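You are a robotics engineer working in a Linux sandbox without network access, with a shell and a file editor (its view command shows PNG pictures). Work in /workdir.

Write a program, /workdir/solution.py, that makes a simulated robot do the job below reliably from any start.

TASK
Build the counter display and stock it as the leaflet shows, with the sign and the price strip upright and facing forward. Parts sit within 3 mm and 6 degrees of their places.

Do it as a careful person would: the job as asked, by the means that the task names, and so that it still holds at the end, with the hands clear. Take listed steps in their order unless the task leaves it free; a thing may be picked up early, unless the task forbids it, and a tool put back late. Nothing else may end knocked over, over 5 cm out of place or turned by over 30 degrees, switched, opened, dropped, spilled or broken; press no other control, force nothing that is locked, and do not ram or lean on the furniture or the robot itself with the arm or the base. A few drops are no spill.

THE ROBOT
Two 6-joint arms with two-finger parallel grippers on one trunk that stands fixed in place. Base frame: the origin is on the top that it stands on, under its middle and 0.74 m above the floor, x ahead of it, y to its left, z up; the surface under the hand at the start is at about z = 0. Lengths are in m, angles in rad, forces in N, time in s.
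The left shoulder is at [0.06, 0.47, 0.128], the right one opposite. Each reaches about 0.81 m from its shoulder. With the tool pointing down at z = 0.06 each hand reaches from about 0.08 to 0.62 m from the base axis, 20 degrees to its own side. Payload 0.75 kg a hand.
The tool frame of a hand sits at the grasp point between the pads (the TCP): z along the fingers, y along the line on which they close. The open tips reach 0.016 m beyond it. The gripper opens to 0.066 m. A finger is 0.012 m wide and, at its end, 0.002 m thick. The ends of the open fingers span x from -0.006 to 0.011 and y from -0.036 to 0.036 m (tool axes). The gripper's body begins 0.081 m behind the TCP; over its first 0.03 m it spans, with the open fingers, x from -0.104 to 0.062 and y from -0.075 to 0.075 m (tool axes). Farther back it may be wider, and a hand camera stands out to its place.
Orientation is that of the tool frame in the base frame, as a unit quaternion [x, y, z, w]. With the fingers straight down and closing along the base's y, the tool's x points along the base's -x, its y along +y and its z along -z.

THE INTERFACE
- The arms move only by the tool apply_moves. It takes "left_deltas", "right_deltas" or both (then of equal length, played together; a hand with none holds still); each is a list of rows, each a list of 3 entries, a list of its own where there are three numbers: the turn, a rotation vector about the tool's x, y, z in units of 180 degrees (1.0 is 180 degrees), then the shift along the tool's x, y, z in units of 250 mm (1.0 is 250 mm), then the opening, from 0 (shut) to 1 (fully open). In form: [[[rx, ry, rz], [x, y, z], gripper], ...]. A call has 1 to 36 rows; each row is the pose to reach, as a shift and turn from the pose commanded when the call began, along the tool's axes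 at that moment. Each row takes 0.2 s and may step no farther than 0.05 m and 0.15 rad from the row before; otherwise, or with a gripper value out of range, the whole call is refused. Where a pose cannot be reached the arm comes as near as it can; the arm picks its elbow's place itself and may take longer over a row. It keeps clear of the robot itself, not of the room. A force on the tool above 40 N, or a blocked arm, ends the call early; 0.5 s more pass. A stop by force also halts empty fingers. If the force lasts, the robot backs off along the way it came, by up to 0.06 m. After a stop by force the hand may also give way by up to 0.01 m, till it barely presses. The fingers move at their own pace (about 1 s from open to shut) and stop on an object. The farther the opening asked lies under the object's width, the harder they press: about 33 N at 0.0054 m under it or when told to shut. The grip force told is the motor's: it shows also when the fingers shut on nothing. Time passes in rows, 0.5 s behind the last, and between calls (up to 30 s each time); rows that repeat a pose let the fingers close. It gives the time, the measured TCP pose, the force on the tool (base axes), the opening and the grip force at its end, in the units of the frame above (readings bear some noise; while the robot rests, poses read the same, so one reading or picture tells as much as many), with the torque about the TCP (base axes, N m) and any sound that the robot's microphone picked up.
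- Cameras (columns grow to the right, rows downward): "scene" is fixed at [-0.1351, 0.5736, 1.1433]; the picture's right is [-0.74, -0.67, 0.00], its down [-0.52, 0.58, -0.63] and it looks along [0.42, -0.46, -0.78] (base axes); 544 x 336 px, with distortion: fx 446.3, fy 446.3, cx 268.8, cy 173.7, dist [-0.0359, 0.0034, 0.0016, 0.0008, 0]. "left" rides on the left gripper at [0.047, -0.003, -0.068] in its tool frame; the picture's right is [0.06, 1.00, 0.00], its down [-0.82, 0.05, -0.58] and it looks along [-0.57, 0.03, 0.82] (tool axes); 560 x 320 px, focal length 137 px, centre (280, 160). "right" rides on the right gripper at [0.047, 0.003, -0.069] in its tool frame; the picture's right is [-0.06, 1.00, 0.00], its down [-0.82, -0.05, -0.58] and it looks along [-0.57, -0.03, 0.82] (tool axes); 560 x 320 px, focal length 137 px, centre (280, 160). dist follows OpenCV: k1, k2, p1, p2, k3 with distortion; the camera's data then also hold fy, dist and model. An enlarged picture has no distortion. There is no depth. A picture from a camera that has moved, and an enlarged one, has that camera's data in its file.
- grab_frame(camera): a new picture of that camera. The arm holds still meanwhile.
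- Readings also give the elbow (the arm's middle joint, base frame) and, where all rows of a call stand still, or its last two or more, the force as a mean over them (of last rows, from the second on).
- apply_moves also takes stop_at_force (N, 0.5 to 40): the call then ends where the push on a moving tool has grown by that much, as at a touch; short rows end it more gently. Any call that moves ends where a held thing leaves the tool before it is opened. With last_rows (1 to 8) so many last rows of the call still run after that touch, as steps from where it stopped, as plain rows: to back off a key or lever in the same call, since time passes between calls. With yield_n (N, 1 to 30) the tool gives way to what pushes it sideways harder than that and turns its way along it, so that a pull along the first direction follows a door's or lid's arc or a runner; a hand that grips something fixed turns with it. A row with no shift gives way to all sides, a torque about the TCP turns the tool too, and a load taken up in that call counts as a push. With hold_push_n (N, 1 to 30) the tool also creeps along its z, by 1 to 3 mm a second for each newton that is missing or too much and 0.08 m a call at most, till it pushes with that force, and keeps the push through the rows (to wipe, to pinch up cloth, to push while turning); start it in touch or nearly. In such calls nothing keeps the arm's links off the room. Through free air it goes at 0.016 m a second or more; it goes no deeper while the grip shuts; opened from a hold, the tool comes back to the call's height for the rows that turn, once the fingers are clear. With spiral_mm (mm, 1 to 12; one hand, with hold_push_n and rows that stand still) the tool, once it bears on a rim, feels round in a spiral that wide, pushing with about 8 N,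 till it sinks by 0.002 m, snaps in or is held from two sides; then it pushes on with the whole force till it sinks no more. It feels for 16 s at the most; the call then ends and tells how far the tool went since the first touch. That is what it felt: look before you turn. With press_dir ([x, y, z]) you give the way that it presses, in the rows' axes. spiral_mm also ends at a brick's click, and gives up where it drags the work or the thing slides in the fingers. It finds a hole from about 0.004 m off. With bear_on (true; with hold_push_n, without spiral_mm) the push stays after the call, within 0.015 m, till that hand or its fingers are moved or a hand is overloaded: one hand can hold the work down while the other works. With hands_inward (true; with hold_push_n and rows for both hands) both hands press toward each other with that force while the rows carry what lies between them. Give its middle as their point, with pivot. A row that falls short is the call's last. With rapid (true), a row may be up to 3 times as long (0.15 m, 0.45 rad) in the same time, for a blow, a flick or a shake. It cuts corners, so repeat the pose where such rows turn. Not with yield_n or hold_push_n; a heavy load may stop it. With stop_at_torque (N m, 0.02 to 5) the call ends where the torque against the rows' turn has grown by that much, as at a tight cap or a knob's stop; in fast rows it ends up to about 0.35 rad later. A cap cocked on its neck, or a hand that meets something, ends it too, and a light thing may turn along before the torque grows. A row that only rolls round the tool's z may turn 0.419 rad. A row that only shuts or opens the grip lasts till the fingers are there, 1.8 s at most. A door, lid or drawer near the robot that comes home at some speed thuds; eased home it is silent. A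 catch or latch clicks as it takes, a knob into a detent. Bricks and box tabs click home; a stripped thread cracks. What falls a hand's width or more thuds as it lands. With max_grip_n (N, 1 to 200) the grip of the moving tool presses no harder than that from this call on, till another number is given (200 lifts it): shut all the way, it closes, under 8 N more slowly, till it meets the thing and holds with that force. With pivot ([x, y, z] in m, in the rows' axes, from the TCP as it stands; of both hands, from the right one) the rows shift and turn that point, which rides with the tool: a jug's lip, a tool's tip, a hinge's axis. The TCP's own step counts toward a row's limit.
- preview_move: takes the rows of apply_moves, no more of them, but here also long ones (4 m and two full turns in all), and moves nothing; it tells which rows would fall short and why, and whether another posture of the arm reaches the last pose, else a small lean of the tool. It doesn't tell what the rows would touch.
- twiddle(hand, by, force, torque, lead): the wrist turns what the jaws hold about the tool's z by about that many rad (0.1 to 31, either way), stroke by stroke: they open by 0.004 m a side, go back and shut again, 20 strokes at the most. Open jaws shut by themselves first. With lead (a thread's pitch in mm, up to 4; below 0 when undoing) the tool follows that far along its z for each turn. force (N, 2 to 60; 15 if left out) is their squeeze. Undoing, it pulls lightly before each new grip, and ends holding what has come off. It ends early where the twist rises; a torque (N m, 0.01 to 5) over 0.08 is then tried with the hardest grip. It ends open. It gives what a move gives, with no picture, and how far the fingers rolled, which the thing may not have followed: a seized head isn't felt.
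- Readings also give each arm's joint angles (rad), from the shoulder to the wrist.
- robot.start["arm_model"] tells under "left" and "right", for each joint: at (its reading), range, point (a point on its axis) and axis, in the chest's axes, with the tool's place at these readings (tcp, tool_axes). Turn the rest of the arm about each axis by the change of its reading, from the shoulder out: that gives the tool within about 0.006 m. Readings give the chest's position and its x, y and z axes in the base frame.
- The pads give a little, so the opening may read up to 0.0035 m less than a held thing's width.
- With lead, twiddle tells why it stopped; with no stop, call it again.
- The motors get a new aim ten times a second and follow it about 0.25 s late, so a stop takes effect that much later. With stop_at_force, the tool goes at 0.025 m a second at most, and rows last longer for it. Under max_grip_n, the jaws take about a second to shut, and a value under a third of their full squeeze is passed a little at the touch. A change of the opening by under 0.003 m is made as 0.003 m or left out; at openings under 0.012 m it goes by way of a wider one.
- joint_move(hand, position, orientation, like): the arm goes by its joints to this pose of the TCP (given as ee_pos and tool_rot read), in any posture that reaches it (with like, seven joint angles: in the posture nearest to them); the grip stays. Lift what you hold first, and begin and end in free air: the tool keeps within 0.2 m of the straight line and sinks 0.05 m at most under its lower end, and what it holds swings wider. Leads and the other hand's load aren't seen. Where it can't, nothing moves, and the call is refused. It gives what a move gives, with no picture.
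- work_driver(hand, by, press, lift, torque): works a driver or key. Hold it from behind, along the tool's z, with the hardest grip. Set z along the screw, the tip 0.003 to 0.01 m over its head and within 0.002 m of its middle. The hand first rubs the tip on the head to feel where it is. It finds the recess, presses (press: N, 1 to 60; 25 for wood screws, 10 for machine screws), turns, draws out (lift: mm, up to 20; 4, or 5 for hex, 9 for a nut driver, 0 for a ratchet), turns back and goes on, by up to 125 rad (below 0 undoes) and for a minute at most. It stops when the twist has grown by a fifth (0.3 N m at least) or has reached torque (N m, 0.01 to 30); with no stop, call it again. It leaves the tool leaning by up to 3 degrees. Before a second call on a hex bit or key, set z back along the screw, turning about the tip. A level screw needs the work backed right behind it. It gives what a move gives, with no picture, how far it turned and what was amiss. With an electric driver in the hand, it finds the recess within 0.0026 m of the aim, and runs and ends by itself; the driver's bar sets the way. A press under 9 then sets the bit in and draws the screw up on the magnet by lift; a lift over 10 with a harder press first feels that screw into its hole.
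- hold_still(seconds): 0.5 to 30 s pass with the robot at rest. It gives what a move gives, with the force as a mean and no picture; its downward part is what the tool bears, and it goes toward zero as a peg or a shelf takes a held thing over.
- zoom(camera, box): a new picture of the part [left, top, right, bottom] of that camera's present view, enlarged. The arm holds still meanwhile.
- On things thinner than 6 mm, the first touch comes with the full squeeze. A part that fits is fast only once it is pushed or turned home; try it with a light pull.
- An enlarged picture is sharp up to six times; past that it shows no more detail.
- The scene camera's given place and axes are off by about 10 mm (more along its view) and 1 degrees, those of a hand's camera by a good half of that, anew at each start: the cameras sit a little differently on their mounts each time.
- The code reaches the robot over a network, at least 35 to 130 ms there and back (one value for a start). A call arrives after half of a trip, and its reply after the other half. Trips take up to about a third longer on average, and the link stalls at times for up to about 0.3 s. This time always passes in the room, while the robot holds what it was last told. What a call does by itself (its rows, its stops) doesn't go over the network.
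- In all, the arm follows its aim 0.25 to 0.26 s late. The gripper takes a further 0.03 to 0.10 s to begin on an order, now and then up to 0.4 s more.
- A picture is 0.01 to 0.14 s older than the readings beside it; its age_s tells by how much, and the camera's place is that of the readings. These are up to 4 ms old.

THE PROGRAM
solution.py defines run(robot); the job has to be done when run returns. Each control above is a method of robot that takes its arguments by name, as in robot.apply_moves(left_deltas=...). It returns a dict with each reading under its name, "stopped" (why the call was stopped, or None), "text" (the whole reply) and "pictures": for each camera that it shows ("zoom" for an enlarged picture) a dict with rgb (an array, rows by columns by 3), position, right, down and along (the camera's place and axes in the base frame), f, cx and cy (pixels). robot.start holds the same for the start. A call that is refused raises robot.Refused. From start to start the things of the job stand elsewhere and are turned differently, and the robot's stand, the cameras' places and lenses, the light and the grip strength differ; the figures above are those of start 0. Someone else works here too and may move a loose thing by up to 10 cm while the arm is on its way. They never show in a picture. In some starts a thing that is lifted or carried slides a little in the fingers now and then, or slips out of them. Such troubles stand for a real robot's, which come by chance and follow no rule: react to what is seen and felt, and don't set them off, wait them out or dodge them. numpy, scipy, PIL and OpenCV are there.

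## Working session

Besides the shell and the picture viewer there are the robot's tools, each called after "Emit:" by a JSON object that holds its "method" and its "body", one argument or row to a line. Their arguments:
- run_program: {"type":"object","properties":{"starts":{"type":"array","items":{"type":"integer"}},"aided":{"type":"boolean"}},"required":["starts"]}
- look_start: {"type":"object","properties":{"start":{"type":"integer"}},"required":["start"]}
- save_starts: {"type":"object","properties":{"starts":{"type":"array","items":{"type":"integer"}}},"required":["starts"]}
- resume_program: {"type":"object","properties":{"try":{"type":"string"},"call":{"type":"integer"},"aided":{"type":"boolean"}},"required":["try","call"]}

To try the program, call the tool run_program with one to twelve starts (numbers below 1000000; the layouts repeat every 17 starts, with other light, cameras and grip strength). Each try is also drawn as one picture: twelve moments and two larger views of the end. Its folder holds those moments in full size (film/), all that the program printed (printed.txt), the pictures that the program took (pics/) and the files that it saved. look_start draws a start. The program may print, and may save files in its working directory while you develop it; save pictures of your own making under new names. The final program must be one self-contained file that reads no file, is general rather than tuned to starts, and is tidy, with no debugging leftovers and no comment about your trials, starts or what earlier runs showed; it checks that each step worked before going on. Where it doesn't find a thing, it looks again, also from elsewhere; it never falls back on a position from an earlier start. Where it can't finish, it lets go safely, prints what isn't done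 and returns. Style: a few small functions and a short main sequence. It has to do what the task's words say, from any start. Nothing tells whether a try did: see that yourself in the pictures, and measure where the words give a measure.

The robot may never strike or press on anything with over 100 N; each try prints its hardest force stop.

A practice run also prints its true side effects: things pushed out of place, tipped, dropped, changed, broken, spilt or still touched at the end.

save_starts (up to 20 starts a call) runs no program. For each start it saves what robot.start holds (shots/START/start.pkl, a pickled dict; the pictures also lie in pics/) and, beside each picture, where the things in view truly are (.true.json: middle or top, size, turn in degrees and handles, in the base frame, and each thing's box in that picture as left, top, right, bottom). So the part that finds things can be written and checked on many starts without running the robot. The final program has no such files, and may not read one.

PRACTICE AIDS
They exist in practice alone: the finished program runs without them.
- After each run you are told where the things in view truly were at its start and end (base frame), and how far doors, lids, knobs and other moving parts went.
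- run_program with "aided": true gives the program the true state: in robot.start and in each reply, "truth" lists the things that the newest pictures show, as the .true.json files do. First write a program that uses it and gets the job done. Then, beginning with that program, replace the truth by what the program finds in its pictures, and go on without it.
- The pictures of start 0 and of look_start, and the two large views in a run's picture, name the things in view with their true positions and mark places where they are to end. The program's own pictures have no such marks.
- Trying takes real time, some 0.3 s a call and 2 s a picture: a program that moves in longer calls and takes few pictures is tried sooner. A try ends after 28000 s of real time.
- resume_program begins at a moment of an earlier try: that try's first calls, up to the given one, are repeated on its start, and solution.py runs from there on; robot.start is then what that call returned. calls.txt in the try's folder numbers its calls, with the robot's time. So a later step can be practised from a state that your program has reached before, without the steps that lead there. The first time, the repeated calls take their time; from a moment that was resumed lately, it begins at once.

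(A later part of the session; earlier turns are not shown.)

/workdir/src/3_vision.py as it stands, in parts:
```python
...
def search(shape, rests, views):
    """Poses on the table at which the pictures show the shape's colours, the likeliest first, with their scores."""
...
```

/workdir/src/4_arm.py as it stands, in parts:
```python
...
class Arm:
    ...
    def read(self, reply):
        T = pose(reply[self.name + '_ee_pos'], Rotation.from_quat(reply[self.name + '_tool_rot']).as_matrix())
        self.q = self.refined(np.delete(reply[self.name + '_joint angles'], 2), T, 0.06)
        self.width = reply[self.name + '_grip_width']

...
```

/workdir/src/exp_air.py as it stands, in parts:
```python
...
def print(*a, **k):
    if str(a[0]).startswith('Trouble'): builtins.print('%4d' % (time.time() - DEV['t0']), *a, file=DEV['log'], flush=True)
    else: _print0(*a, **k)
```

Emit:
{"method": "run_program", "body": {
  "starts": [102,103,104,105,106,107,108,109,110,111,112,113],
  "aided": true
}}

```text
start 102: the program ran to its end; ended at 5084 s after 2560 calls; force stops 0; side effects: none; picture: runs/031_start102/film.png
truly, at the start (base frame, m): stepped side middle [0.351, 0.211, 0.076], turned 0.0 degrees; stepped side middle [0.421, 0.211, 0.076], turned 0.0 degrees; blue header sign middle [0.491, 0.215, 0.047], turned -90.0 degrees; yellow price strip middle [0.291, 0.215, 0.022], turned -90.0 degrees; white step board middle [0.275, -0.361, 0.007], turned -90.0 degrees; green step board middle [0.356, -0.357, 0.007], turned -86.0 degrees; red balm jar middle [0.52, -0.027, 0.017], turned -156.0 degrees; sealed spray middle [0.597, -0.049, 0.039], turned 31.0 degrees; orange balm jar middle [0.089, -0.102, 0.017], turned 78.0 degrees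; sealed spray middle [0.508, -0.115, 0.039], turned -76.0 degrees; teal balm jar middle [0.452, -0.467, 0.017], turned -98.0 degrees; sealed spray middle [0.461, -0.55, 0.039], turned -166.0 degrees; purple balm jar middle [0.468, -0.284, 0.017], turned -47.0 degrees; sealed spray middle [0.184, -0.191, 0.039], turned -44.0 degrees; display plinth middle [0.366, -0.07, 0.01], turned -90.0 degrees; display leaflet middle [0.647, -0.365, 0.133], turned -89.0 degrees
truly, at the end (base frame, m): stepped side middle [0.379, -0.174, 0.078], turned -90.0 degrees; stepped side middle [0.38, 0.036, 0.078], turned -90.0 degrees; blue header sign middle [0.429, -0.07, 0.153], turned -90.0 degrees; yellow price strip middle [0.304, -0.069, 0.024], turned -90.0 degrees; white step board middle [0.344, -0.068, 0.049], turned 90.0 degrees; green step board middle [0.394, -0.07, 0.089], turned 90.0 degrees; red balm jar middle [0.407, -0.347, 0.017], turned -90.0 degrees; sealed spray middle [0.394, -0.095, 0.126], turned -41.0 degrees; orange balm jar middle [0.332, -0.496, 0.017], turned 9.0 degrees; sealed spray middle [0.394, -0.044, 0.126], turned 57.0 degrees; teal balm jar middle [0.417, -0.229, 0.018], turned 26.0 degrees; sealed spray middle [0.393, -0.145, 0.126], turned -19.0 degrees; purple balm jar middle [0.333, -0.346, 0.017], turned 167.0 degrees; sealed spray middle [0.118, -0.151, 0.015], turned 92.0 degrees; green crossbar middle [0.386, 0.58, 0.008], turned -86.0 degrees; white plunger middle [0.296, 0.67, 0.018], turned 90.0 degrees
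Not done: the red jar is not in its place.
Not done: the orange jar is not in its place.
Not done: the teal jar is not in its place.
Not done: the purple jar is not in its place.

start 103: the program ran to its end; ended at 3031 s after 1327 calls; force stops 0; side effects: none; picture: runs/031_start103/film.png
truly, at the start (base frame, m): stepped side middle [0.351, 0.211, 0.076], turned 0.0 degrees; stepped side middle [0.421, 0.211, 0.076], turned 0.0 degrees; blue header sign middle [0.491, 0.215, 0.047], turned -90.0 degrees; yellow price strip middle [0.291, 0.215, 0.022], turned -90.0 degrees; white step board middle [0.234, -0.365, 0.007], turned 113.0 degrees; green step board middle [0.381, -0.353, 0.007], turned -102.0 degrees; red balm jar middle [0.189, -0.093, 0.017], turned -31.0 degrees; sealed spray middle [0.475, -0.444, 0.039], turned 137.0 degrees; orange balm jar middle [0.517, 0.035, 0.017], turned 65.0 degrees; sealed spray middle [0.515, -0.029, 0.039], turned 50.0 degrees; teal balm jar middle [0.518, -0.101, 0.017], turned -139.0 degrees; sealed spray middle [0.487, -0.371, 0.039], turned -63.0 degrees; purple balm jar middle [0.488, -0.239, 0.017], turned -109.0 degrees; sealed spray middle [0.37, -0.515, 0.039], turned -171.0 degrees; blue coupling middle [0.361, -0.762, 0.008], turned 90.0 degrees; black plug middle [0.471, -0.765, 0.007], turned 90.0 degrees
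truly, at the end (base frame, m): stepped side middle [0.378, -0.176, 0.078], turned -90.0 degrees; stepped side middle [0.377, 0.034, 0.078], turned -90.0 degrees; blue header sign middle [0.427, -0.069, 0.153], turned -90.0 degrees; yellow price strip middle [0.301, -0.07, 0.024], turned -90.0 degrees; white step board middle [0.342, -0.07, 0.049], turned 90.0 degrees; green step board middle [0.392, -0.07, 0.089], turned -90.0 degrees; red balm jar middle [0.342, 0.005, 0.064], turned 92.0 degrees; sealed spray middle [0.392, -0.096, 0.126], turned 127.0 degrees; orange balm jar middle [0.066, 0.037, 0.018], turned -10.0 degrees; sealed spray middle [0.392, 0.004, 0.126], turned -28.0 degrees; teal balm jar middle [0.187, 0.19, 0.018], turned -76.0 degrees; sealed spray middle [0.393, -0.046, 0.126], turned 70.0 degrees; purple balm jar middle [0.343, -0.145, 0.064], turned 165.0 degrees; sealed spray middle [0.393, -0.146, 0.126], turned -105.0 degrees; spindle middle [0.486, 0.55, 0.048], turned 90.0 degrees; green crossbar middle [0.386, 0.58, 0.008], turned -86.0 degrees
Not done: the orange jar is not in its place.
Not done: the teal jar is not in its place.

start 104: the program ran to its end; ended at 2473 s after 1040 calls; force stops 2, the hardest at 41 N; side effects: none; picture: runs/031_start104/film.png
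truly, at the start (base frame, m): stepped side middle [0.301, 0.311, 0.076], turned 0.0 degrees; stepped side middle [0.371, 0.311, 0.076], turned 0.0 degrees; blue header sign middle [0.441, 0.315, 0.047], turned -90.0 degrees; yellow price strip middle [0.241, 0.315, 0.022], turned -90.0 degrees; white step board middle [0.254, -0.292, 0.007], turned -98.0 degrees; green step board middle [0.362, -0.247, 0.007], turned -93.0 degrees; red balm jar middle [0.053, -0.268, 0.017], turned 117.0 degrees; sealed spray middle [0.558, -0.013, 0.039], turned 83.0 degrees; orange balm jar middle [0.36, -0.47, 0.017], turned 11.0 degrees; sealed spray middle [0.429, -0.397, 0.039], turned 155.0 degrees; teal balm jar middle [0.086, -0.163, 0.017], turned 97.0 degrees; sealed spray middle [0.151, -0.045, 0.039], turned -164.0 degrees; purple balm jar middle [0.451, -0.216, 0.017], turned 5.0 degrees; sealed spray middle [0.481, 0.037, 0.039], turned -147.0 degrees; display plinth middle [0.316, 0.03, 0.01], turned -90.0 degrees; display leaflet middle [0.594, -0.275, 0.133], turned -89.0 degrees
truly, at the end (base frame, m): stepped side middle [0.328, -0.075, 0.078], turned -90.0 degrees; stepped side middle [0.328, 0.135, 0.078], turned -90.0 degrees; blue header sign middle [0.378, 0.03, 0.153], turned -90.0 degrees; yellow price strip middle [0.252, 0.03, 0.024], turned -90.0 degrees; white step board middle [0.203, 0.026, 0.007], turned -96.0 degrees; green step board middle [0.343, 0.03, 0.089], turned 90.0 degrees; red balm jar middle [0.053, -0.268, 0.017], turned 117.0 degrees; sealed spray middle [0.427, -0.059, 0.015], turned -34.0 degrees; orange balm jar middle [0.36, -0.47, 0.017], turned 11.0 degrees; sealed spray middle [0.342, -0.045, 0.126], turned -51.0 degrees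; teal balm jar middle [0.086, -0.163, 0.017], turned 97.0 degrees; sealed spray middle [0.344, 0.105, 0.126], turned 113.0 degrees; purple balm jar middle [0.451, -0.216, 0.017], turned 5.0 degrees; sealed spray middle [0.343, 0.055, 0.126], turned 3.0 degrees; spindle middle [0.436, 0.65, 0.048], turned 90.0 degrees; green crossbar middle [0.336, 0.68, 0.008], turned -86.0 degrees
Not done: the white board is not in its place.
Not done: the spray is not in its place.
Not done: the red jar is not in its place.
Not done: the orange jar is not in its place.
Not done: the teal jar is not in its place.

start 105: the program ran to its end; ended at 3510 s after 1478 calls; force stops 1, the hardest at 40 N; side effects: display balm is still touched; picture: runs/031_start105/film.png
truly, at the start (base frame, m): stepped side middle [0.251, 0.361, 0.076], turned 0.0 degrees; stepped side middle [0.321, 0.361, 0.076], turned 0.0 degrees; blue header sign middle [0.391, 0.365, 0.047], turned -90.0 degrees; yellow price strip middle [0.191, 0.365, 0.022], turned -90.0 degrees; white step board middle [0.04, -0.195, 0.007], turned 101.0 degrees; green step board middle [0.256, -0.2, 0.007], turned -88.0 degrees; red balm jar middle [0.389, -0.008, 0.017], turned 35.0 degrees; sealed spray middle [0.396, 0.182, 0.039], turned -56.0 degrees; orange balm jar middle [0.409, 0.061, 0.017], turned 157.0 degrees; sealed spray middle [0.149, -0.137, 0.039], turned 172.0 degrees; teal balm jar middle [0.376, -0.287, 0.017], turned -30.0 degrees; sealed spray middle [0.381, -0.391, 0.039], turned -71.0 degrees; purple balm jar middle [0.249, -0.374, 0.017], turned -151.0 degrees; sealed spray middle [0.171, -0.214, 0.039], turned -34.0 degrees; display plinth middle [0.266,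 0.08, 0.01], turned -90.0 degrees; display leaflet middle [0.533, -0.223, 0.133], turned -90.0 degrees
truly, at the end (base frame, m): stepped side middle [0.328, -0.033, 0.078], turned -83.0 degrees; stepped side middle [0.301, 0.175, 0.078], turned -83.0 degrees; blue header sign middle [0.364, 0.076, 0.152], turned -83.0 degrees; yellow price strip middle [0.239, 0.062, 0.024], turned -83.0 degrees; white step board middle [0.278, 0.066, 0.049], turned 97.0 degrees; green step board middle [0.329, 0.073, 0.089], turned -83.0 degrees; red balm jar middle [0.267, 0.139, 0.064], turned 97.0 degrees; sealed spray middle [0.319, 0.148, 0.126], turned -16.0 degrees; orange balm jar middle [0.444, 0.146, 0.018], turned -22.0 degrees; sealed spray middle [0.326, 0.098, 0.126], turned 53.0 degrees; teal balm jar middle [0.281, 0.041, 0.064], turned 120.0 degrees; sealed spray middle [0.332, 0.048, 0.126], turned 10.0 degrees; purple balm jar middle [0.295, -0.006, 0.094], turned 57.0 degrees; sealed spray middle [0.255, -0.018, 0.078], turned 132.0 degrees; display plinth middle [0.303, 0.07, 0.01], turned -83.0 degrees; spindle middle [0.386, 0.7, 0.048], turned 90.0 degrees
Not done: the spray is not in its place.
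Not done: the orange jar is not in its place.
Not done: the purple jar is not in its place.

start 106: the program ran to its end; ended at 3934 s after 1648 calls; force stops 0; side effects: none; picture: runs/031_start106/film.png
truly, at the start (base frame, m): stepped side middle [0.351, 0.211, 0.076], turned 0.0 degrees; stepped side middle [0.421, 0.211, 0.076], turned 0.0 degrees; blue header sign middle [0.491, 0.215, 0.047], turned -90.0 degrees; yellow price strip middle [0.291, 0.215, 0.022], turned -90.0 degrees; white step board middle [0.221, -0.371, 0.007], turned 118.0 degrees; green step board middle [0.35, -0.35, 0.007], turned -89.0 degrees; red balm jar middle [0.497, -0.102, 0.017], turned 94.0 degrees; sealed spray middle [0.462, -0.315, 0.039], turned -71.0 degrees; orange balm jar middle [0.561, 0.075, 0.017], turned -52.0 degrees; sealed spray middle [0.162, -0.171, 0.039], turned 55.0 degrees; teal balm jar middle [0.476, -0.537, 0.017], turned 114.0 degrees; sealed spray middle [0.465, -0.372, 0.039], turned 14.0 degrees; purple balm jar middle [0.487, -0.237, 0.017], turned 168.0 degrees; sealed spray middle [0.48, -0.428, 0.039], turned -142.0 degrees; display plinth middle [0.366, -0.07, 0.01], turned -90.0 degrees
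truly, at the end (base frame, m): stepped side middle [0.378, -0.175, 0.078], turned -90.0 degrees; stepped side middle [0.378, 0.035, 0.078], turned -90.0 degrees; blue header sign middle [0.453, 0.214, 0.02], turned -89.0 degrees; yellow price strip middle [0.302, -0.069, 0.024], turned -90.0 degrees; white step board middle [0.343, -0.071, 0.049], turned -90.0 degrees; green step board middle [0.392, -0.071, 0.089], turned -91.0 degrees; red balm jar middle [0.343, 0.005, 0.064], turned 9.0 degrees; sealed spray middle [0.392, -0.146, 0.126], turned 128.0 degrees; orange balm jar middle [0.343, -0.047, 0.064], turned 8.0 degrees; sealed spray middle [0.392, -0.045, 0.126], turned -29.0 degrees; teal balm jar middle [0.344, -0.096, 0.064], turned -134.0 degrees; sealed spray middle [0.392, -0.097, 0.126], turned 154.0 degrees; purple balm jar middle [0.346, -0.153, 0.07], turned 90.0 degrees; sealed spray middle [0.393, 0.005, 0.126], turned -58.0 degrees; green crossbar middle [0.386, 0.58, 0.008], turned -86.0 degrees; white plunger middle [0.296, 0.67, 0.018], turned 90.0 degrees
Not done: the sign is not in its place.
Not done: the purple jar is not in its place.

start 107: the program ran to its end; ended at 2795 s after 1188 calls; force stops 0; side effects: none; picture: runs/031_start107/film.png
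truly, at the start (base frame, m): stepped side middle [0.301, 0.311, 0.076], turned 0.0 degrees; stepped side middle [0.371, 0.311, 0.076], turned 0.0 degrees; blue header sign middle [0.441, 0.315, 0.047], turned -90.0 degrees; yellow price strip middle [0.241, 0.315, 0.022], turned -90.0 degrees; white step board middle [0.228, -0.301, 0.007], turned -77.0 degrees; green step board middle [0.329, -0.25, 0.007], turned -85.0 degrees; red balm jar middle [0.386, -0.446, 0.017], turned 161.0 degrees; sealed spray middle [0.099, 0.021, 0.039], turned 112.0 degrees; orange balm jar middle [0.509, 0.109, 0.017], turned -7.0 degrees; sealed spray middle [0.453, -0.071, 0.039], turned -133.0 degrees; teal balm jar middle [0.128, -0.262, 0.017], turned -40.0 degrees; sealed spray middle [0.487, 0.045, 0.039], turned 16.0 degrees; purple balm jar middle [0.404, -0.266, 0.017], turned -166.0 degrees; sealed spray middle [0.586, 0.052, 0.039], turned -62.0 degrees; display plinth middle [0.316, 0.03, 0.01], turned -90.0 degrees; display leaflet middle [0.549, -0.329, 0.133], turned -88.0 degrees
truly, at the end (base frame, m): stepped side middle [0.335, -0.077, 0.078], turned -88.0 degrees; stepped side middle [0.328, 0.134, 0.078], turned -88.0 degrees; blue header sign middle [0.381, 0.031, 0.153], turned -88.0 degrees; yellow price strip middle [0.257, 0.026, 0.024], turned -88.0 degrees; white step board middle [0.297, 0.028, 0.049], turned 92.0 degrees; green step board middle [0.318, -0.054, 0.087], turned -101.0 degrees; red balm jar middle [0.294, 0.103, 0.064], turned -88.0 degrees; sealed spray middle [0.099, 0.021, 0.039], turned 112.0 degrees; orange balm jar middle [0.34, 0.108, 0.038], turned 110.0 degrees; sealed spray middle [0.105, -0.127, 0.039], turned 31.0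 degrees; teal balm jar middle [0.297, 0.003, 0.064], turned 84.0 degrees; sealed spray middle [0.487, 0.045, 0.039], turned 16.0 degrees; purple balm jar middle [0.284, -0.423, 0.017], turned 31.0 degrees; sealed spray middle [0.586, 0.052, 0.039], turned -62.0 degrees; blue coupling middle [0.311, -0.662, 0.008], turned 90.0 degrees; black plug middle [0.421, -0.665, 0.007], turned 90.0 degrees
Not done: the green board is not in its place.
Not done: the spray is not in its place.
Not done: the spray is not in its place.
Not done: the spray is not in its place.
Not done: the spray is not in its place.

start 108: the program ran to its end; ended at 3621 s after 1515 calls; force stops 0; side effects: none; picture: runs/031_start108/film.png
truly, at the start (base frame, m): stepped side middle [0.301, 0.261, 0.076], turned 0.0 degrees; stepped side middle [0.371, 0.261, 0.076], turned 0.0 degrees; blue header sign middle [0.441, 0.265, 0.047], turned -90.0 degrees; yellow price strip middle [0.241, 0.265, 0.022], turned -90.0 degrees; white step board middle [0.217, -0.313, 0.007], turned -84.0 degrees; green step board middle [0.299, -0.329, 0.007], turned -91.0 degrees; red balm jar middle [0.137, -0.053, 0.017], turned 162.0 degrees; sealed spray middle [0.465, 0.024, 0.039], turned -104.0 degrees; orange balm jar middle [0.058, -0.214, 0.017], turned -100.0 degrees; sealed spray middle [0.538, -0.096, 0.039], turned 143.0 degrees; teal balm jar middle [0.435, -0.134, 0.017], turned 154.0 degrees; sealed spray middle [0.356, -0.346, 0.039], turned -4.0 degrees; purple balm jar middle [0.383, -0.248, 0.017], turned -169.0 degrees; sealed spray middle [0.362, -0.437, 0.039], turned 20.0 degrees; display plinth middle [0.316, -0.02, 0.01], turned -90.0 degrees; display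 leaflet middle [0.593, -0.349, 0.133], turned -91.0 degrees
truly, at the end (base frame, m): stepped side middle [0.327, -0.125, 0.078], turned -90.0 degrees; stepped side middle [0.326, 0.085, 0.078], turned -90.0 degrees; blue header sign middle [0.377, -0.02, 0.153], turned -90.0 degrees; yellow price strip middle [0.252, -0.02, 0.024], turned -90.0 degrees; white step board middle [0.291, -0.021, 0.049], turned -90.0 degrees; green step board middle [0.34, -0.021, 0.089], turned 90.0 degrees; red balm jar middle [0.291, 0.055, 0.064], turned -104.0 degrees; sealed spray middle [0.341, 0.004, 0.126], turned 23.0 degrees; orange balm jar middle [0.292, 0.004, 0.064], turned -141.0 degrees; sealed spray middle [0.339, 0.055, 0.126], turned 19.0 degrees; teal balm jar middle [0.292, -0.046, 0.064], turned 97.0 degrees; sealed spray middle [0.61, 0.073, 0.015], turned 125.0 degrees; purple balm jar middle [0.291, -0.095, 0.064], turned 141.0 degrees; sealed spray middle [0.408, -0.126, 0.015], turned 179.0 degrees; spindle middle [0.436, 0.6, 0.048], turned 90.0 degrees; green crossbar middle [0.336, 0.63, 0.008], turned -86.0 degrees
Not done: the spray is not in its place.
Not done: the spray is not in its place.

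start 109: the program ran to its end; ended at 5389 s after 2694 calls; force stops 0; side effects: none; picture: runs/031_start109/film.png
truly, at the start (base frame, m): stepped side middle [0.351, 0.311, 0.076], turned 0.0 degrees; stepped side middle [0.421, 0.311, 0.076], turned 0.0 degrees; blue header sign middle [0.491, 0.315, 0.047], turned -90.0 degrees; yellow price strip middle [0.291, 0.315, 0.022], turned -90.0 degrees; white step board middle [0.137, -0.221, 0.007], turned 65.0 degrees; green step board middle [0.374, -0.309, 0.007], turned -88.0 degrees; red balm jar middle [0.528, -0.024, 0.017], turned 6.0 degrees; sealed spray middle [0.577, 0.051, 0.039], turned -166.0 degrees; orange balm jar middle [0.506, 0.11, 0.017], turned 113.0 degrees; sealed spray middle [0.442, -0.227, 0.039], turned -39.0 degrees; teal balm jar middle [0.455, -0.342, 0.017], turned 174.0 degrees; sealed spray middle [0.156, -0.025, 0.039], turned -103.0 degrees; purple balm jar middle [0.489, -0.166, 0.017], turned -21.0 degrees; sealed spray middle [0.455, -0.286, 0.039], turned -20.0 degrees; display plinth middle [0.366, 0.03, 0.01], turned -90.0 degrees; display leaflet middle [0.646, -0.293, 0.133], turned -89.0 degrees
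truly, at the end (base frame, m): stepped side middle [0.379, -0.074, 0.078], turned -90.0 degrees; stepped side middle [0.379, 0.136, 0.078], turned -90.0 degrees; blue header sign middle [0.429, 0.031, 0.153], turned -90.0 degrees; yellow price strip middle [0.303, 0.031, 0.024], turned -90.0 degrees; white step board middle [0.344, 0.031, 0.049], turned -90.0 degrees; green step board middle [0.394, 0.032, 0.089], turned -90.0 degrees; red balm jar middle [0.344, 0.106, 0.064], turned -116.0 degrees; sealed spray middle [0.28, -0.418, 0.039], turned -61.0 degrees; orange balm jar middle [0.344, 0.055, 0.064], turned -87.0 degrees; sealed spray middle [0.236, -0.353, 0.039], turned -173.0 degrees; teal balm jar middle [0.345, 0.006, 0.064], turned -94.0 degrees; sealed spray middle [0.201, 0.107, 0.015], turned 105.0 degrees; purple balm jar middle [0.36, -0.137, 0.017], turned -176.0 degrees; sealed spray middle [0.367, -0.252, 0.039], turned -67.0 degrees; spindle middle [0.486, 0.65, 0.048], turned 90.0 degrees; blue coupling middle [0.361, -0.662, 0.008], turned 90.0 degrees
Not done: the spray is not in its place.
Not done: the spray is not in its place.
Not done: the spray is not in its place.
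Not done: the spray is not in its place.
Not done: the purple jar is not in its place.

start 110: the program ran to its end; ended at 4189 s after 2092 calls; force stops 0; side effects: none; picture: runs/031_start110/film.png
truly, at the start (base frame, m): stepped side middle [0.301, 0.361, 0.076], turned 0.0 degrees; stepped side middle [0.371, 0.361, 0.076], turned 0.0 degrees; blue header sign middle [0.441, 0.365, 0.047], turned -90.0 degrees; yellow price strip middle [0.241, 0.365, 0.022], turned -90.0 degrees; white step board middle [0.124, -0.186, 0.007], turned -38.0 degrees; green step board middle [0.291, -0.21, 0.007], turned -92.0 degrees; red balm jar middle [0.26, -0.368, 0.017], turned -171.0 degrees; sealed spray middle [0.575, 0.062, 0.039], turned 120.0 degrees; orange balm jar middle [0.493, 0.018, 0.017], turned -79.0 degrees; sealed spray middle [0.451, 0.14, 0.039], turned -108.0 degrees; teal balm jar middle [0.355, -0.379, 0.017], turned -12.0 degrees; sealed spray middle [0.422, -0.133, 0.039], turned -179.0 degrees; purple balm jar middle [0.141, 0.129, 0.017], turned -138.0 degrees; sealed spray middle [0.452, -0.336, 0.039], turned 27.0 degrees; display plinth middle [0.316, 0.08, 0.01], turned -90.0 degrees; display leaflet middle [0.597, -0.247, 0.133], turned -91.0 degrees
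truly, at the end (base frame, m): stepped side middle [0.328, -0.024, 0.078], turned -90.0 degrees; stepped side middle [0.329, 0.186, 0.078], turned -90.0 degrees; blue header sign middle [0.378, 0.081, 0.153], turned -90.0 degrees; yellow price strip middle [0.253, 0.081, 0.024], turned -90.0 degrees; white step board middle [0.293, 0.081, 0.049], turned -90.0 degrees; green step board middle [0.343, 0.081, 0.089], turned 90.0 degrees; red balm jar middle [0.099, -0.177, 0.017], turned 140.0 degrees; sealed spray middle [0.07, 0.21, 0.039], turned 14.0 degrees; orange balm jar middle [0.162, -0.043, 0.017], turned 130.0 degrees; sealed spray middle [0.408, 0.169, 0.015], turned 180.0 degrees; teal balm jar middle [0.355, -0.379, 0.017], turned -12.0 degrees; sealed spray middle [0.241, -0.361, 0.039], turned 18.0 degrees; purple balm jar middle [0.141, 0.129, 0.017], turned -138.0 degrees; sealed spray middle [0.36, -0.266, 0.039], turned -18.0 degrees; blue coupling middle [0.311, -0.612, 0.008], turned 90.0 degrees; black plug middle [0.421, -0.615, 0.007], turned 90.0 degrees
Not done: the spray is not in its place.
Not done: the spray is not in its place.
Not done: the spray is not in its place.
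Not done: the spray is not in its place.
Not done: the red jar is not in its place.

start 111: the program ran to its end; ended at 3826 s after 1601 calls; force stops 0; side effects: none; picture: runs/031_start111/film.png
truly, at the start (base frame, m): stepped side middle [0.351, 0.261, 0.076], turned 0.0 degrees; stepped side middle [0.421, 0.261, 0.076], turned 0.0 degrees; blue header sign middle [0.491, 0.265, 0.047], turned -90.0 degrees; yellow price strip middle [0.291, 0.265, 0.022], turned -90.0 degrees; white step board middle [0.161, -0.248, 0.007], turned -81.0 degrees; green step board middle [0.349, -0.309, 0.007], turned -88.0 degrees; red balm jar middle [0.431, -0.349, 0.017], turned 49.0 degrees; sealed spray middle [0.235, 0.108, 0.039], turned 70.0 degrees; orange balm jar middle [0.483, -0.084, 0.017], turned -64.0 degrees; sealed spray middle [0.253, -0.195, 0.039], turned -111.0 degrees; teal balm jar middle [0.428, -0.265, 0.017], turned -175.0 degrees; sealed spray middle [0.583, -0.048, 0.039], turned 110.0 degrees; purple balm jar middle [0.495, 0.043, 0.017], turned 90.0 degrees; sealed spray middle [0.495, -0.266, 0.039], turned 52.0 degrees; display plinth middle [0.366, -0.02, 0.01], turned -90.0 degrees; display leaflet middle [0.637, -0.32, 0.133], turned -90.0 degrees
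truly, at the end (base frame, m): stepped side middle [0.377, -0.125, 0.078], turned -90.0 degrees; stepped side middle [0.377, 0.085, 0.078], turned -90.0 degrees; blue header sign middle [0.427, -0.02, 0.153], turned -90.0 degrees; yellow price strip middle [0.301, -0.021, 0.024], turned -90.0 degrees; white step board middle [0.342, -0.021, 0.049], turned 90.0 degrees; green step board middle [0.391, -0.019, 0.089], turned 90.0 degrees; red balm jar middle [0.343, 0.054, 0.064], turned -175.0 degrees; sealed spray middle [0.291, 0.165, 0.033], turned 7.0 degrees; orange balm jar middle [0.342, 0.004, 0.064], turned -1.0 degrees; sealed spray middle [0.392, -0.044, 0.126], turned -52.0 degrees; teal balm jar middle [0.342, -0.046, 0.064], turned 10.0 degrees; sealed spray middle [0.392, 0.005, 0.126], turned 128.0 degrees; purple balm jar middle [0.342, -0.096, 0.064], turned 91.0 degrees; sealed spray middle [0.392, -0.095, 0.126], turned -74.0 degrees; green crossbar middle [0.386, 0.63, 0.008], turned -86.0 degrees; spindle middle [0.486, 0.6, 0.048], turned 90.0 degrees
Not done: the spray is not in its place.

start 112: the program ran to its end; ended at 3311 s after 1394 calls; force stops 0; side effects: none; picture: runs/031_start112/film.png
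truly, at the start (base frame, m): stepped side middle [0.301, 0.261, 0.076], turned 0.0 degrees; stepped side middle [0.371, 0.261, 0.076], turned 0.0 degrees; blue header sign middle [0.441, 0.265, 0.047], turned -90.0 degrees; yellow price strip middle [0.241, 0.265, 0.022], turned -90.0 degrees; white step board middle [0.07, -0.284, 0.007], turned 129.0 degrees; green step board middle [0.286, -0.331, 0.007], turned -94.0 degrees; red balm jar middle [0.364, -0.34, 0.017], turned -98.0 degrees; sealed spray middle [0.452, 0.062, 0.039], turned 11.0 degrees; orange balm jar middle [0.124, -0.015, 0.017], turned -15.0 degrees; sealed spray middle [0.515, -0.054, 0.039], turned -19.0 degrees; teal balm jar middle [0.32, -0.504, 0.017], turned -33.0 degrees; sealed spray middle [0.182, -0.05, 0.039], turned -102.0 degrees; purple balm jar middle [0.445, -0.155, 0.017], turned 60.0 degrees; sealed spray middle [0.418, -0.225, 0.039], turned -84.0 degrees; display plinth middle [0.316, -0.02, 0.01], turned -90.0 degrees; display leaflet middle [0.597, -0.347, 0.133], turned -90.0 degrees
truly, at the end (base frame, m): stepped side middle [0.327, -0.126, 0.078], turned -90.0 degrees; stepped side middle [0.326, 0.084, 0.078], turned -90.0 degrees; blue header sign middle [0.377, -0.021, 0.153], turned -90.0 degrees; yellow price strip middle [0.251, -0.022, 0.024], turned -90.0 degrees; white step board middle [0.292, -0.021, 0.049], turned 90.0 degrees; green step board middle [0.34, -0.021, 0.089], turned -90.0 degrees; red balm jar middle [0.299, 0.051, 0.07], turned 73.0 degrees; sealed spray middle [0.099, 0.025, 0.015], turned -100.0 degrees; orange balm jar middle [0.192, -0.033, 0.017], turned -55.0 degrees; sealed spray middle [0.34, 0.005, 0.126], turned 69.0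 degrees; teal balm jar middle [0.291, -0.045, 0.064], turned 168.0 degrees; sealed spray middle [0.34, -0.097, 0.126], turned -87.0 degrees; purple balm jar middle [0.292, -0.095, 0.064], turned -7.0 degrees; sealed spray middle [0.34, -0.046, 0.126], turned -140.0 degrees; spindle middle [0.436, 0.6, 0.048], turned 90.0 degrees; green crossbar middle [0.336, 0.63, 0.008], turned -86.0 degrees
Not done: the spray is not in its place.
Not done: the red jar is not in its place.
Not done: the orange jar is not in its place.

start 113: the program ran to its end; ended at 2750 s after 1134 calls; force stops 0; side effects: none; picture: runs/031_start113/film.png
truly, at the start (base frame, m): stepped side middle [0.301, 0.361, 0.076], turned 0.0 degrees; stepped side middle [0.371, 0.361, 0.076], turned 0.0 degrees; blue header sign middle [0.441, 0.365, 0.047], turned -90.0 degrees; yellow price strip middle [0.241, 0.365, 0.022], turned -90.0 degrees; white step board middle [0.138, -0.184, 0.007], turned -127.0 degrees; green step board middle [0.306, -0.2, 0.007], turned -88.0 degrees; red balm jar middle [0.405, -0.127, 0.017], turned 107.0 degrees; sealed spray middle [0.376, -0.206, 0.039], turned -143.0 degrees; orange balm jar middle [0.101, 0.066, 0.017], turned 148.0 degrees; sealed spray middle [0.509, 0.174, 0.039], turned 100.0 degrees; teal balm jar middle [0.377, -0.28, 0.017], turned 174.0 degrees; sealed spray middle [0.473, 0.105, 0.039], turned -152.0 degrees; purple balm jar middle [0.215, -0.348, 0.017], turned -74.0 degrees; sealed spray middle [0.43, -0.245, 0.039], turned 89.0 degrees; display plinth middle [0.316, 0.08, 0.01], turned -90.0 degrees; display leaflet middle [0.559, -0.206, 0.133], turned -90.0 degrees
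truly, at the end (base frame, m): stepped side middle [0.326, -0.024, 0.078], turned -90.0 degrees; stepped side middle [0.327, 0.186, 0.078], turned -90.0 degrees; blue header sign middle [0.377, 0.082, 0.153], turned -90.0 degrees; yellow price strip middle [0.252, 0.082, 0.024], turned -90.0 degrees; white step board middle [0.292, 0.082, 0.049], turned -90.0 degrees; green step board middle [0.372, -0.09, 0.018], turned 44.0 degrees; red balm jar middle [0.337, 0.084, 0.038], turned 90.0 degrees; sealed spray middle [0.376, -0.219, 0.039], turned -178.0 degrees; orange balm jar middle [0.292, 0.106, 0.064], turned -119.0 degrees; sealed spray middle [0.509, 0.174, 0.039], turned 100.0 degrees; teal balm jar middle [0.451, -0.162, 0.018], turned 40.0 degrees; sealed spray middle [0.473, 0.105, 0.039], turned -152.0 degrees; purple balm jar middle [0.292, 0.006, 0.064], turned 109.0 degrees; sealed spray middle [0.43, -0.244, 0.039], turned 89.0 degrees; blue coupling middle [0.311, -0.612, 0.008], turned 90.0 degrees; spindle middle [0.436, 0.7, 0.048], turned 90.0 degrees
Not done: the green board is not in its place.
Not done: the spray is not in its place.
Not done: the spray is not in its place.
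Not done: the spray is not in its place.
Not done: the spray is not in its place.
```

```bash
cd /workdir; cat > tmp/t8.py <<'EOF'
import re,glob,sys,numpy as np
short={'is not where it was':'moved','has not been found':'unfound','neither arm':'noarm','no clear way':'noway','did not close':'noclose','does not go in':'notin','is not where it should be':'heldfit','did not stay':'nostay','does not get down':'nodown','left the tool':'SLIP','force':'FORCE','can not be put':'cantput','no room':'noroom','come to sit':'nosit','no place to look':'nolook','out of reach':'reach'}
for r in sorted(glob.glob('runs/%s_*'%sys.argv[1])):
    L=open(r+'/log.txt').read().split('\n'); out=[]; P=None
    for k,l in enumerate(L):
        if 'EXP drop' in l:
            name=re.search(r'drop (.*) at',l)[1]; tr=[]
            for m in L[k+1:k+9]:
                m=re.search(r'truth (.*?) \[(.*?)\] (\S+) (\S+) \[',m)
                if m: tr.append((eval(m[2]),int(m[4])))
            tr=[t for t in tr if name!='spray' or t[1]>3] or [(['stands?'],0)]
            out.append('\n   %s %s:'%(name,'; '.join('%s %d'%(' '.join(map(str,t[0])),t[1]) for t in tr[:2])))
        elif 'Trouble' in l and 'EXP' not in l:
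            who=re.search(r'(white|green|spray|red|orange|teal|purple|sign|strip|side)',l)
            out.append((who[1][:2]+'.' if who else '')+next((v for s,v in short.items() if s in l),l[14:60]))
    print(r[-3:],*out)
EOF
python3 tmp/t8.py 031 | cut -c1-260
```

```text
102 
   white board 0.297 -0.119 0.027 180: 
   green board 0.367 -0.275 0.007 0: 
   spray 0.233 0.041 0.015 90; 0.112 -0.132 0.015 90: sp.noarm 
   spray 0.357 -0.421 0.015 90; 0.112 -0.132 0.015 90: sp.noarm re.notin re.notin re.notin re.notin or.notin or.notin or.notin or.notin 
   teal jar 0.438 -0.247 0.017 180: te.noarm te.noarm te.noarm 
   purple jar 0.332 -0.347 0.017 0: pu.notin
103 
   teal jar 0.187 0.19 0.018 89: 
   white board 0.268 -0.362 0.015 4: 
   green board 0.394 -0.117 0.076 24: 
   spray 0.52 -0.347 0.015 90: 
   spray 0.445 -0.34 0.015 90: 
   orange jar 0.066 0.037 0.018 89: or.moved or.moved or.noarm te.moved te.moved te.moved
104 
   white board 0.2 0.029 0.007 180: re.FORCE wh.nodown reach re.FORCE 
   green board 0.349 -0.134 0.007 0: gr.noclose 
   spray 0.427 -0.059 0.015 90: sp.noarm sp.noarm sp.noarm 
   spray 0.427 -0.059 0.015 90; 0.363 -0.298 0.015 90:
105 
   red jar 0.112 0.126 0.017 0: 
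   white board 0.162 -0.045 0.015 6: 
   green board 0.151 0.084 0.007 0: st.notin 
   spray 0.52 0.411 0.015 90: 
   spray 0.212 0.003 0.071 90: sp.moved sp.noarm sp.noarm sp.noarm 
   orange jar 0.449 0.109 0.018 89: or.moved or.moved or.nodown re.FORCE noway noway noway noway noway pu.noroom pu.noroom noway
106 
   red jar 0.413 -0.067 0.037 0: re.SLIP 
   white board 0.322 -0.098 0.027 0: re.SLIP re.SLIP si.unfound si.unfound si.unfound 
   spray 0.226 0.006 0.015 90: 
   spray 0.51 -0.204 0.015 90: sp.noarm sp.noarm 
   purple jar 0.347 -0.152 0.07 57: sp.unfound pu.moved sp.unfound
107 
   white board 0.245 -0.176 0.015 7: 
   green board 0.296 -0.053 0.075 145: gr.nodown gr.nodown gr.nodown 
   orange jar 0.34 0.108 0.038 89: or.noarm or.noarm or.noarm te.cantput 
   teal jar 0.251 -0.288 0.017 0: te.cantput pu.cantput pu.cantput pu.cantput pu.cantput
108 
   white board 0.236 -0.211 0.018 29: wh.moved re.SLIP re.SLIP 
   spray 0.61 0.073 0.015 90: sp.noarm sp.noarm sp.noarm 
   spray 0.61 0.073 0.015 90; 0.407 -0.125 0.015 90: sp.noarm sp.noarm sp.noarm 
   red jar 0.184 -0.054 0.018 89: re.heldfit re.moved 
   orange jar 0.12 -0.156 0.017 0:
109 
   white board 0.208 -0.068 0.007 0: 
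   green board 0.365 -0.213 0.007 180: sp.noarm sp.noarm sp.noarm 
   spray 0.377 -0.376 0.015 90: sp.notin sp.notin sp.notin sp.notin sp.notin sp.notin sp.notin sp.notin 
   spray 0.201 0.107 0.015 90: sp.notin sp.notin sp.notin 
   teal jar 0.329 0.005 0.073 0: 
   purple jar 0.36 -0.137 0.017 0:
110 
   white board 0.141 -0.172 0.007 0: 
   green board 0.267 -0.169 0.007 180: 
   red jar 0.248 -0.342 0.017 0: gr.moved 
   spray stands? 0: sp.notin sp.notin sp.notin 
   spray 0.408 0.169 0.015 90: sp.notin sp.notin sp.notin sp.noarm sp.noarm sp.noarm sp.noarm sp.notin the plinth is not to be seen sp.moved sp.noarm
111 
   orange jar 0.349 -0.033 0.037 0: 
   white board 0.259 -0.028 0.007 0: 
   green board 0.352 -0.049 0.063 0: 
   spray 0.291 0.165 0.033 89: sp.moved 
   spray 0.291 0.165 0.033 89; 0.437 -0.187 0.015 90: sp.noarm or.moved 
   teal jar 0.232 0.017 0.017 180: sp.unfound sp.unfound sp.unfound
112 
   spray 0.155 -0.051 0.015 90: 
   white board 0.163 -0.165 0.007 0: re.SLIP 
   green board 0.367 -0.209 0.007 0: 
   spray 0.099 0.023 0.015 90; 0.155 -0.051 0.015 90: sp.noarm sp.moved 
   red jar 0.299 0.051 0.07 58: sp.unfound re.noarm 
   orange jar 0.192 -0.033 0.017 180: or.unfound or.moved
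113 
   white board 0.206 -0.079 0.019 9: 
   green board 0.377 -0.09 0.019 151: gr.nodown gr.nodown gr.nodown 
   red jar 0.337 0.084 0.038 89: re.noarm re.noarm re.noarm 
   teal jar 0.451 -0.162 0.018 89: te.moved te.noarm te.moved
```

```bash
cd /workdir; cp -r src old/src_10; python3 - <<'EOF'
import re,glob
n=0;picks={}
for r in sorted(glob.glob('runs/0*/log.txt')):
    L=open(r).read().split('\n'); last=None; k0=0; grips=0
    if not any(' grip ' in l for l in L): continue
    n+=1
    for k,l in enumerate(L):
        m=re.search(r'== (.*?) (left|right) [\d.]+ direct.*?(\[.*?\])',l)
        if m: last=m[1]; pt=m[3]
        if ' grip ' in l and last: k0=k; grips+=1; key=last.split()[-1]; picks[key]=picks.get(key,0)+1; w=l.split()[2]
        if 'left the tool' in l and 'Trouble' in l:
            print(r[5:-8],last,'grip#',grips,'w',w,'row',re.search(r'row (\d+)',l)[1],'fits since grip',sum('held 0' in x for x in L[k0:k]))
print(n,picks)
EOF
```

```text
017_start9 teal jar grip# 14 w 0.0348 row 5 fits since grip 0
020_start1 green board grip# 5 w 0.0475 row 8 fits since grip 1
024_start1 sign grip# 9 w 0.003 row 8 fits since grip 0
025_start108 red jar grip# 13 w 0.035 row 7 fits since grip 0
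026_start2 sign grip# 6 w 0.003 row 9 fits since grip 0
026_start7 white board grip# 4 w 0.0476 row 6 fits since grip 0
026_start7 green board grip# 6 w 0.0476 row 6 fits since grip 0
027_start4 purple jar grip# 18 w 0.0348 row 10 fits since grip 1
028_start117 white board grip# 4 w 0.0474 row 13 fits since grip 1
030_start2 green board grip# 6 w 0.0473 row 5 fits since grip 0
030_start7 white board grip# 4 w 0.0476 row 25 fits since grip 1
030_start9 white board grip# 4 w 0.0476 row 6 fits since grip 1
031_start106 white board grip# 6 w 0.0476 row 5 fits since grip 0
031_start106 green board grip# 9 w 0.0473 row 14 fits since grip 1
031_start106 sign grip# 12 w 0.0029 row 9 fits since grip 0
031_start108 white board grip# 6 w 0.0475 row 6 fits since grip 1
031_start108 green board grip# 8 w 0.0176 row 29 fits since grip 1
031_start112 green board grip# 7 w 0.0474 row 6 fits since grip 0
140 {'side': 335, 'board': 286, 'strip': 112, 'sign': 119, 'spray': 512, 'jar': 484}
```

```bash
cd /workdir; python3 - <<'EOF'
import re,glob,numpy as np
stat={}; big=[]
for r in sorted(glob.glob('runs/0[23]*/log.txt')):
    L=open(r).read().split('\n'); grp=[]; nfit=0
    for l in L:
        if ' grip ' in l: nfit=0
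        m=re.search(r'held (\d+) \[(.*?) \| (.*?)\] ([a-z ]+?) (\d\.\d\d)',l)
        if m: grp.append((float(m[5])-0.06*(m[1]!='0'),np.array((m[2]+' '+m[3]).split(),float),m[4]))
        elif grp:
            s,x,name=max(grp,key=lambda g:g[0]); grp=[]; nfit+=1
            if nfit<=2 and s>0.45:
                key=name.split()[-1]; stat.setdefault(key,[]).append(x)
                if abs(x[2])>3 or np.abs(x[3:]).max()>6: big.append((key,r[5:-8],nfit,x))
for k,v in stat.items():
    v=np.array(v); print(k,len(v),'dz<-3:',(v[:,2]<-3).sum(),'min dz',np.sort(v[:,2])[:6],'rot>6',(np.abs(v[:,3:]).max(1)>6).sum())
for b in big:
    if b[0] in('sign','jar','spray') : print(*b)
EOF
grep -B6 -A3 'left the tool' runs/031_start106/log.txt | tail -12 | cut -c1-150
```

```text
spray 821 dz<-3: 16 min dz [-17.9  -6.5  -6.4  -6.1  -4.3  -4. ] rot>6 4
side 534 dz<-3: 16 min dz [-6.9 -6.5 -6.2 -6.1 -6.  -5.8] rot>6 17
board 402 dz<-3: 10 min dz [-6.8 -5.4 -5.2 -4.  -3.8 -3.8] rot>6 2
strip 172 dz<-3: 1 min dz [-5.3 -2.7 -2.3 -2.2 -2.2 -2.2] rot>6 3
sign 180 dz<-3: 53 min dz [-9.2 -8.4 -8.2 -8.  -7.9 -7.7] rot>6 2
jar 811 dz<-3: 17 min dz [-28.4 -19.9  -9.3  -8.9  -7.1  -5.7] rot>6 16
spray 020_start1 2 [  8.5   1.    1.4   1.9 -17.8   0.3]
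spray 020_start1 1 [ 1.9 -0.5 -3.3 -0.3 -1.5 -0. ]
jar 020_start1 1 [ 0.1  0.4 -4.1 -0.2 -0.9 -0. ]
jar 020_start1 2 [ 3.  -0.2  0.1 -0.3 -6.8  0. ]
jar 020_start1 1 [ 2.5 -0.6 -4.4 -0.8  8.1  0.1]
sign 020_start20 1 [-0.2  3.  -3.6  1.1 -0.2 -0.2]
sign 020_start24 1 [-0.1 -3.3 -3.9 -2.5 -0.2  0.8]
sign 020_start28 1 [-0.3  7.9 -7.6  1.5 -0.3 -0.7]
sign 020_start30 1 [-0.2 -4.6 -4.8 -3.3 -0.2  0.5]
sign 020_start4 1 [ 0.1 -3.7 -4.6 -2.9  0.   0.2]
spray 020_start4 2 [ 0.4 -0.  -6.5 -0.2 -0.1  0. ]
sign 020_start44 1 [-0.2 -5.2 -6.  -3.9 -0.2  0.7]
jar 021_start17 2 [-0.1 -0.  -4.9 -0.  -0.7  0. ]
sign 021_start23 1 [-0.1 -2.8 -3.5 -2.  -0.1  0.4]
sign 021_start26 1 [-0.3 11.1 -0.1  8.4 -0.3  1. ]
spray 021_start26 2 [-0.4 -0.5 -3.8 -0.6  0.9 -0. ]
jar 021_start60 2 [ 14.2   0.4   8.4   0.6 -31.6   0.2]
sign 021_start60 1 [-0.3 -0.9 -3.5 -0.7 -0.4  0.4]
jar 022_start77 2 [-16.4  -0.1   4.1  -0.2  32.3   0.4]
sign 024_start1 1 [-0.3  3.2 -3.4  2.6  0.3  0.2]
spray 024_start1 2 [-0.8  0.1 -6.4  0.3  0.5 -0. ]
sign 024_start57 2 [-0.1 -1.1 -4.1 -0.8 -0.1  0.2]
sign 024_start71 1 [-0.4  8.2 -9.2  4.2 -0.4 -1. ]
jar 024_start71 2 [-1.4 -0.  -3.5  0.   2.  -0.1]
sign 024_start74 2 [-0.1 -3.8 -4.4 -2.9 -0.1  0.3]
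sign 024_start75 1 [-0.3 -2.7 -5.4 -2.  -0.3  0.4]
jar 024_start77 1 [ 5.8 -0.5 -2.9  0.3 -6.3  0.1]
jar 024_start77 2 [-4.1  0.3  3.5 -0.2  4.6  0. ]
sign 024_start8 1 [-0.2  6.4 -7.5  3.4 -0.2  0. ]
sign 024_start8 2 [ 0.1 10.3  4.6  7.4  0.1  0. ]
sign 024_start80 2 [-0.1 -3.6 -3.4 -2.7 -0.1  0.3]
sign 025_start100 1 [-0.3 -5.3 -7.9 -3.8 -0.3  0.3]
sign 025_start101 1 [-0.2  8.6 -4.8 -1.  -0.2  0.2]
sign 025_start103 2 [-0.1  5.2 -8.4  3.6 -0.1 -0.1]
jar 025_start103 1 [ 1.9  0.1 -8.9 -0.4  9.6  0.1]
jar 025_start103 2 [-3.5 -0.2  4.2  0.6 -7.3  0.1]
sign 025_start104 1 [ 0.1 -3.5 -6.1 -2.2  0.1  0.1]
spray 025_start104 1 [-1.2 -0.5 -3.1 -0.1  0.8  0. ]
sign 025_start105 1 [-0.1  5.8 -5.   1.9 -0.1 -0.3]
sign 025_start106 2 [-0.2  6.  -6.1  4.7 -0.1 -0.2]
jar 025_start106 2 [ 0.5 -0.  -3.8  0.  -1.5  0. ]
sign 025_start107 1 [-0.1 -2.3 -3.8 -1.7 -0.1  0.3]
sign 025_start108 1 [-0.1 -4.1 -4.6 -3.  -0.1  0.3]
jar 025_start110 2 [  3.2   0.3   1.7   0.4 -11.8  -0.2]
sign 025_start110 1 [-0.3  7.7 -6.1  0.7 -0.3  0.4]
sign 025_start111 1 [-0.   3.5 -3.9 -2.  -0.1  0.2]
sign 026_start11 1 [-0.   7.4 -5.4 -0.1 -0.  -0.2]
spray 026_start2 1 [-3.  -0.3 -4.3 -0.2  1.5 -0. ]
spray 026_start2 1 [ 0.2  0.8 -6.1  1.1 -0.4 -0.1]
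sign 026_start3 1 [-0.1  2.7 -3.5  1.9 -0.1 -0.4]
sign 026_start5 1 [-0.2  1.1 -5.4  0.8 -0.2  0.1]
sign 026_start6 1 [-0.3 -7.2 -7.4 -5.1 -0.3  0.1]
sign 026_start7 1 [-0.  -1.9 -3.3 -1.4 -0.  -0. ]
jar 026_start8 1 [ 1.7 -0.   1.6 -0.3 -6.3 -0. ]
sign 026_start8 1 [-0.2  7.7 -7.   3.9 -0.3  0.1]
jar 027_start10 2 [  5.    0.1 -19.9  -0.1   1.9   0. ]
sign 027_start10 1 [-0.2  0.3 -7.7  0.2 -0.2 -0.1]
jar 027_start10 1 [-0.8  0.2  3.5 -0.1  2.9 -0.1]
sign 027_start12 1 [-0.3 -4.7 -7.  -3.4 -0.3  0.7]
spray 027_start13 2 [ 4.5 -0.  -2.9  0.  -6.3  0. ]
jar 027_start4 1 [-3.4 -0.9 -1.  -0.5  6.5  0. ]
jar 027_start4 1 [ 1.6 -0.4  2.1  0.1 -8.9 -0.1]
jar 027_start4 1 [-3.1 -0.7 -1.3  0.1  6.3 -0. ]
sign 027_start4 1 [ 0.  -4.2 -5.9 -2.7  0.   0.1]
spray 027_start4 2 [-0.2  0.1 -4.  -0.4  0.2 -0. ]
jar 027_start9 2 [-1.8 -0.1 -5.1 -0.2  2.8  0. ]
sign 027_start9 1 [ 0.  -2.  -3.9 -1.6 -0.1  0.4]
sign 028_start112 1 [-0.3  0.9 -4.2  0.7 -0.3 -0.1]
sign 028_start113 1 [-0.3  7.4 -8.2  3.9 -0.3 -1.1]
sign 028_start113 2 [ 0.3 -2.3  5.  -3.4  0.2  0.4]
jar 028_start113 1 [-4.9 -0.2  1.1  0.2  9.7 -0. ]
jar 028_start113 2 [ 5.4 -0.1 -0.3  0.  -8.2 -0. ]
spray 028_start114 2 [-1.2  0.  -3.1  0.2 -0.9 -0. ]
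sign 028_start114 2 [-0.1 -5.6 -5.8 -4.2 -0.2  0.3]
jar 028_start114 2 [ 0.5 -0.3 -5.7  0.1  0.2 -0. ]
jar 028_start114 2 [-0.4  0.  -3.6 -0.   0.6 -0.1]
sign 028_start115 1 [-0.5 -0.  -6.1 -0.1 -0.6 -0. ]
sign 028_start116 1 [-0.1 -3.7 -4.4 -4.2 -0.1 -0.2]
sign 028_start117 1 [ 0.  -4.7 -8.  -3.5  0.   0.1]
sign 028_start118 1 [-0.2  7.8 -7.3  2.4 -0.3  0.3]
sign 028_start120 1 [ 0.1 -3.6 -3.4 -2.8  0.1 -0. ]
jar 028_start120 2 [-3.3 -0.  -9.3  0.1  5.  -0. ]
sign 028_start121 1 [-0.1 -1.6 -3.1 -1.2 -0.1  0.4]
sign 028_start122 1 [-0.3  4.8 -7.1  3.8 -0.3 -0.6]
jar 028_start123 2 [ 15.6  -0.3   4.9  -0.4 -31.4  -0.1]
sign 031_start103 1 [-0.3  1.8 -5.7  1.4 -0.2 -0.1]
sign 031_start105 1 [-0.1  5.4 -4.9  1.8 -0.1 -0.4]
spray 031_start105 1 [-2.9 -0.4  4.3 -0.4  4.3  0. ]
spray 031_start105 2 [ 2.4  0.6 -3.2  0.8 -3.7 -0. ]
spray 031_start105 1 [ 0.9 -0.1  3.4 -1.6 -0.8 -0. ]
jar 031_start105 2 [ -3.6   1.2 -28.4   0.  -13.2  -0.2]
jar 031_start106 2 [ 0.1 -0.  -4.  -0.  -0.1  0.1]
jar 031_start107 1 [-0.8 -0.1 -3.7 -0.  -0.1 -0. ]
jar 031_start107 1 [ 0.7 -0.1 -3.6  0.  -0.8  0. ]
jar 031_start107 1 [ 0.1 -0.1 -3.3  0.  -0.4  0. ]
sign 031_start108 1 [-0.1 -3.8 -5.1 -2.8 -0.1  0.3]
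sign 031_start108 2 [-0.  -3.  -3.1 -2.1  0.   0.1]
spray 031_start109 1 [-0.9 -0.1 -3.4 -0.   0.6 -0. ]
spray 031_start109 1 [-0.7 -0.  -3.4  0.2  0.4 -0. ]
spray 031_start109 1 [-0.8  0.2 -3.1  0.4  0.6 -0. ]
spray 031_start109 1 [ 0.9  0.1 -3.3 -1.  -1.9 -0. ]
sign 031_start110 1 [-0.2  8.4 -6.   1.2 -0.3  0.4]
spray 031_start110 1 [-0.6 -0.4 -3.5 -0.1  0.4 -0. ]
sign 031_start111 1 [ 0.  -2.6 -3.6 -2.  -0.   0.3]
spray 031_start111 1 [ 3.2  0.1 10.1  1.2 -6.4  0.2]
spray 031_start111 2 [ 0.1  0.3 -0.1  0.3 -0.3  6.1]
spray 031_start111 1 [ -0.3  -0.3 -17.9  -0.3  -0.7  -0. ]
sign 031_start112 1 [-0.2  0.9 -5.7  0.6 -0.3 -0.1]
jar 031_start112 2 [ 1.2  0.  -7.1  0.1 -3.2 -0. ]
sign 031_start113 1 [-0.3  5.7 -6.9  3.7 -0.4 -1.1]
sign 031_start113 2 [ 0.2 -0.8  3.3 -2.9  0.1  0.3]
1690    seek green board 0.3 0.06 [ 0.371 -0.365  0.001]
--
1942 pick look 0.95 [-0.1 1.1 0.0 | -0.0 0.0 -0.0]
1942       #074pick
1943 pick look 0.93 [-0.1 0.0 0.0 | 0.0 -0.0 -0.0]
1943       #075pick
1944 grip 0.0029 [-1.0 -0.7 -0.1 | 0.3 0.1 -0.3]
1946 ! [] [0.171 0.328 1.673 0.913 1.115 1.339] [0.171 0.271 1.655 0.91  1.125 1.363]
1946 Trouble: the left arm was stopped: stopped in row 9 (left hand): the held thing left the tool; the commanded pose is now the measured one
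1951    truth white step board [0.343, -0.07, 0.049] -90.0 0 [0.042, 0.056]
2029       #076survey
2037    seek sign 0.3 0.03 [0.514 0.203 0.004]
```

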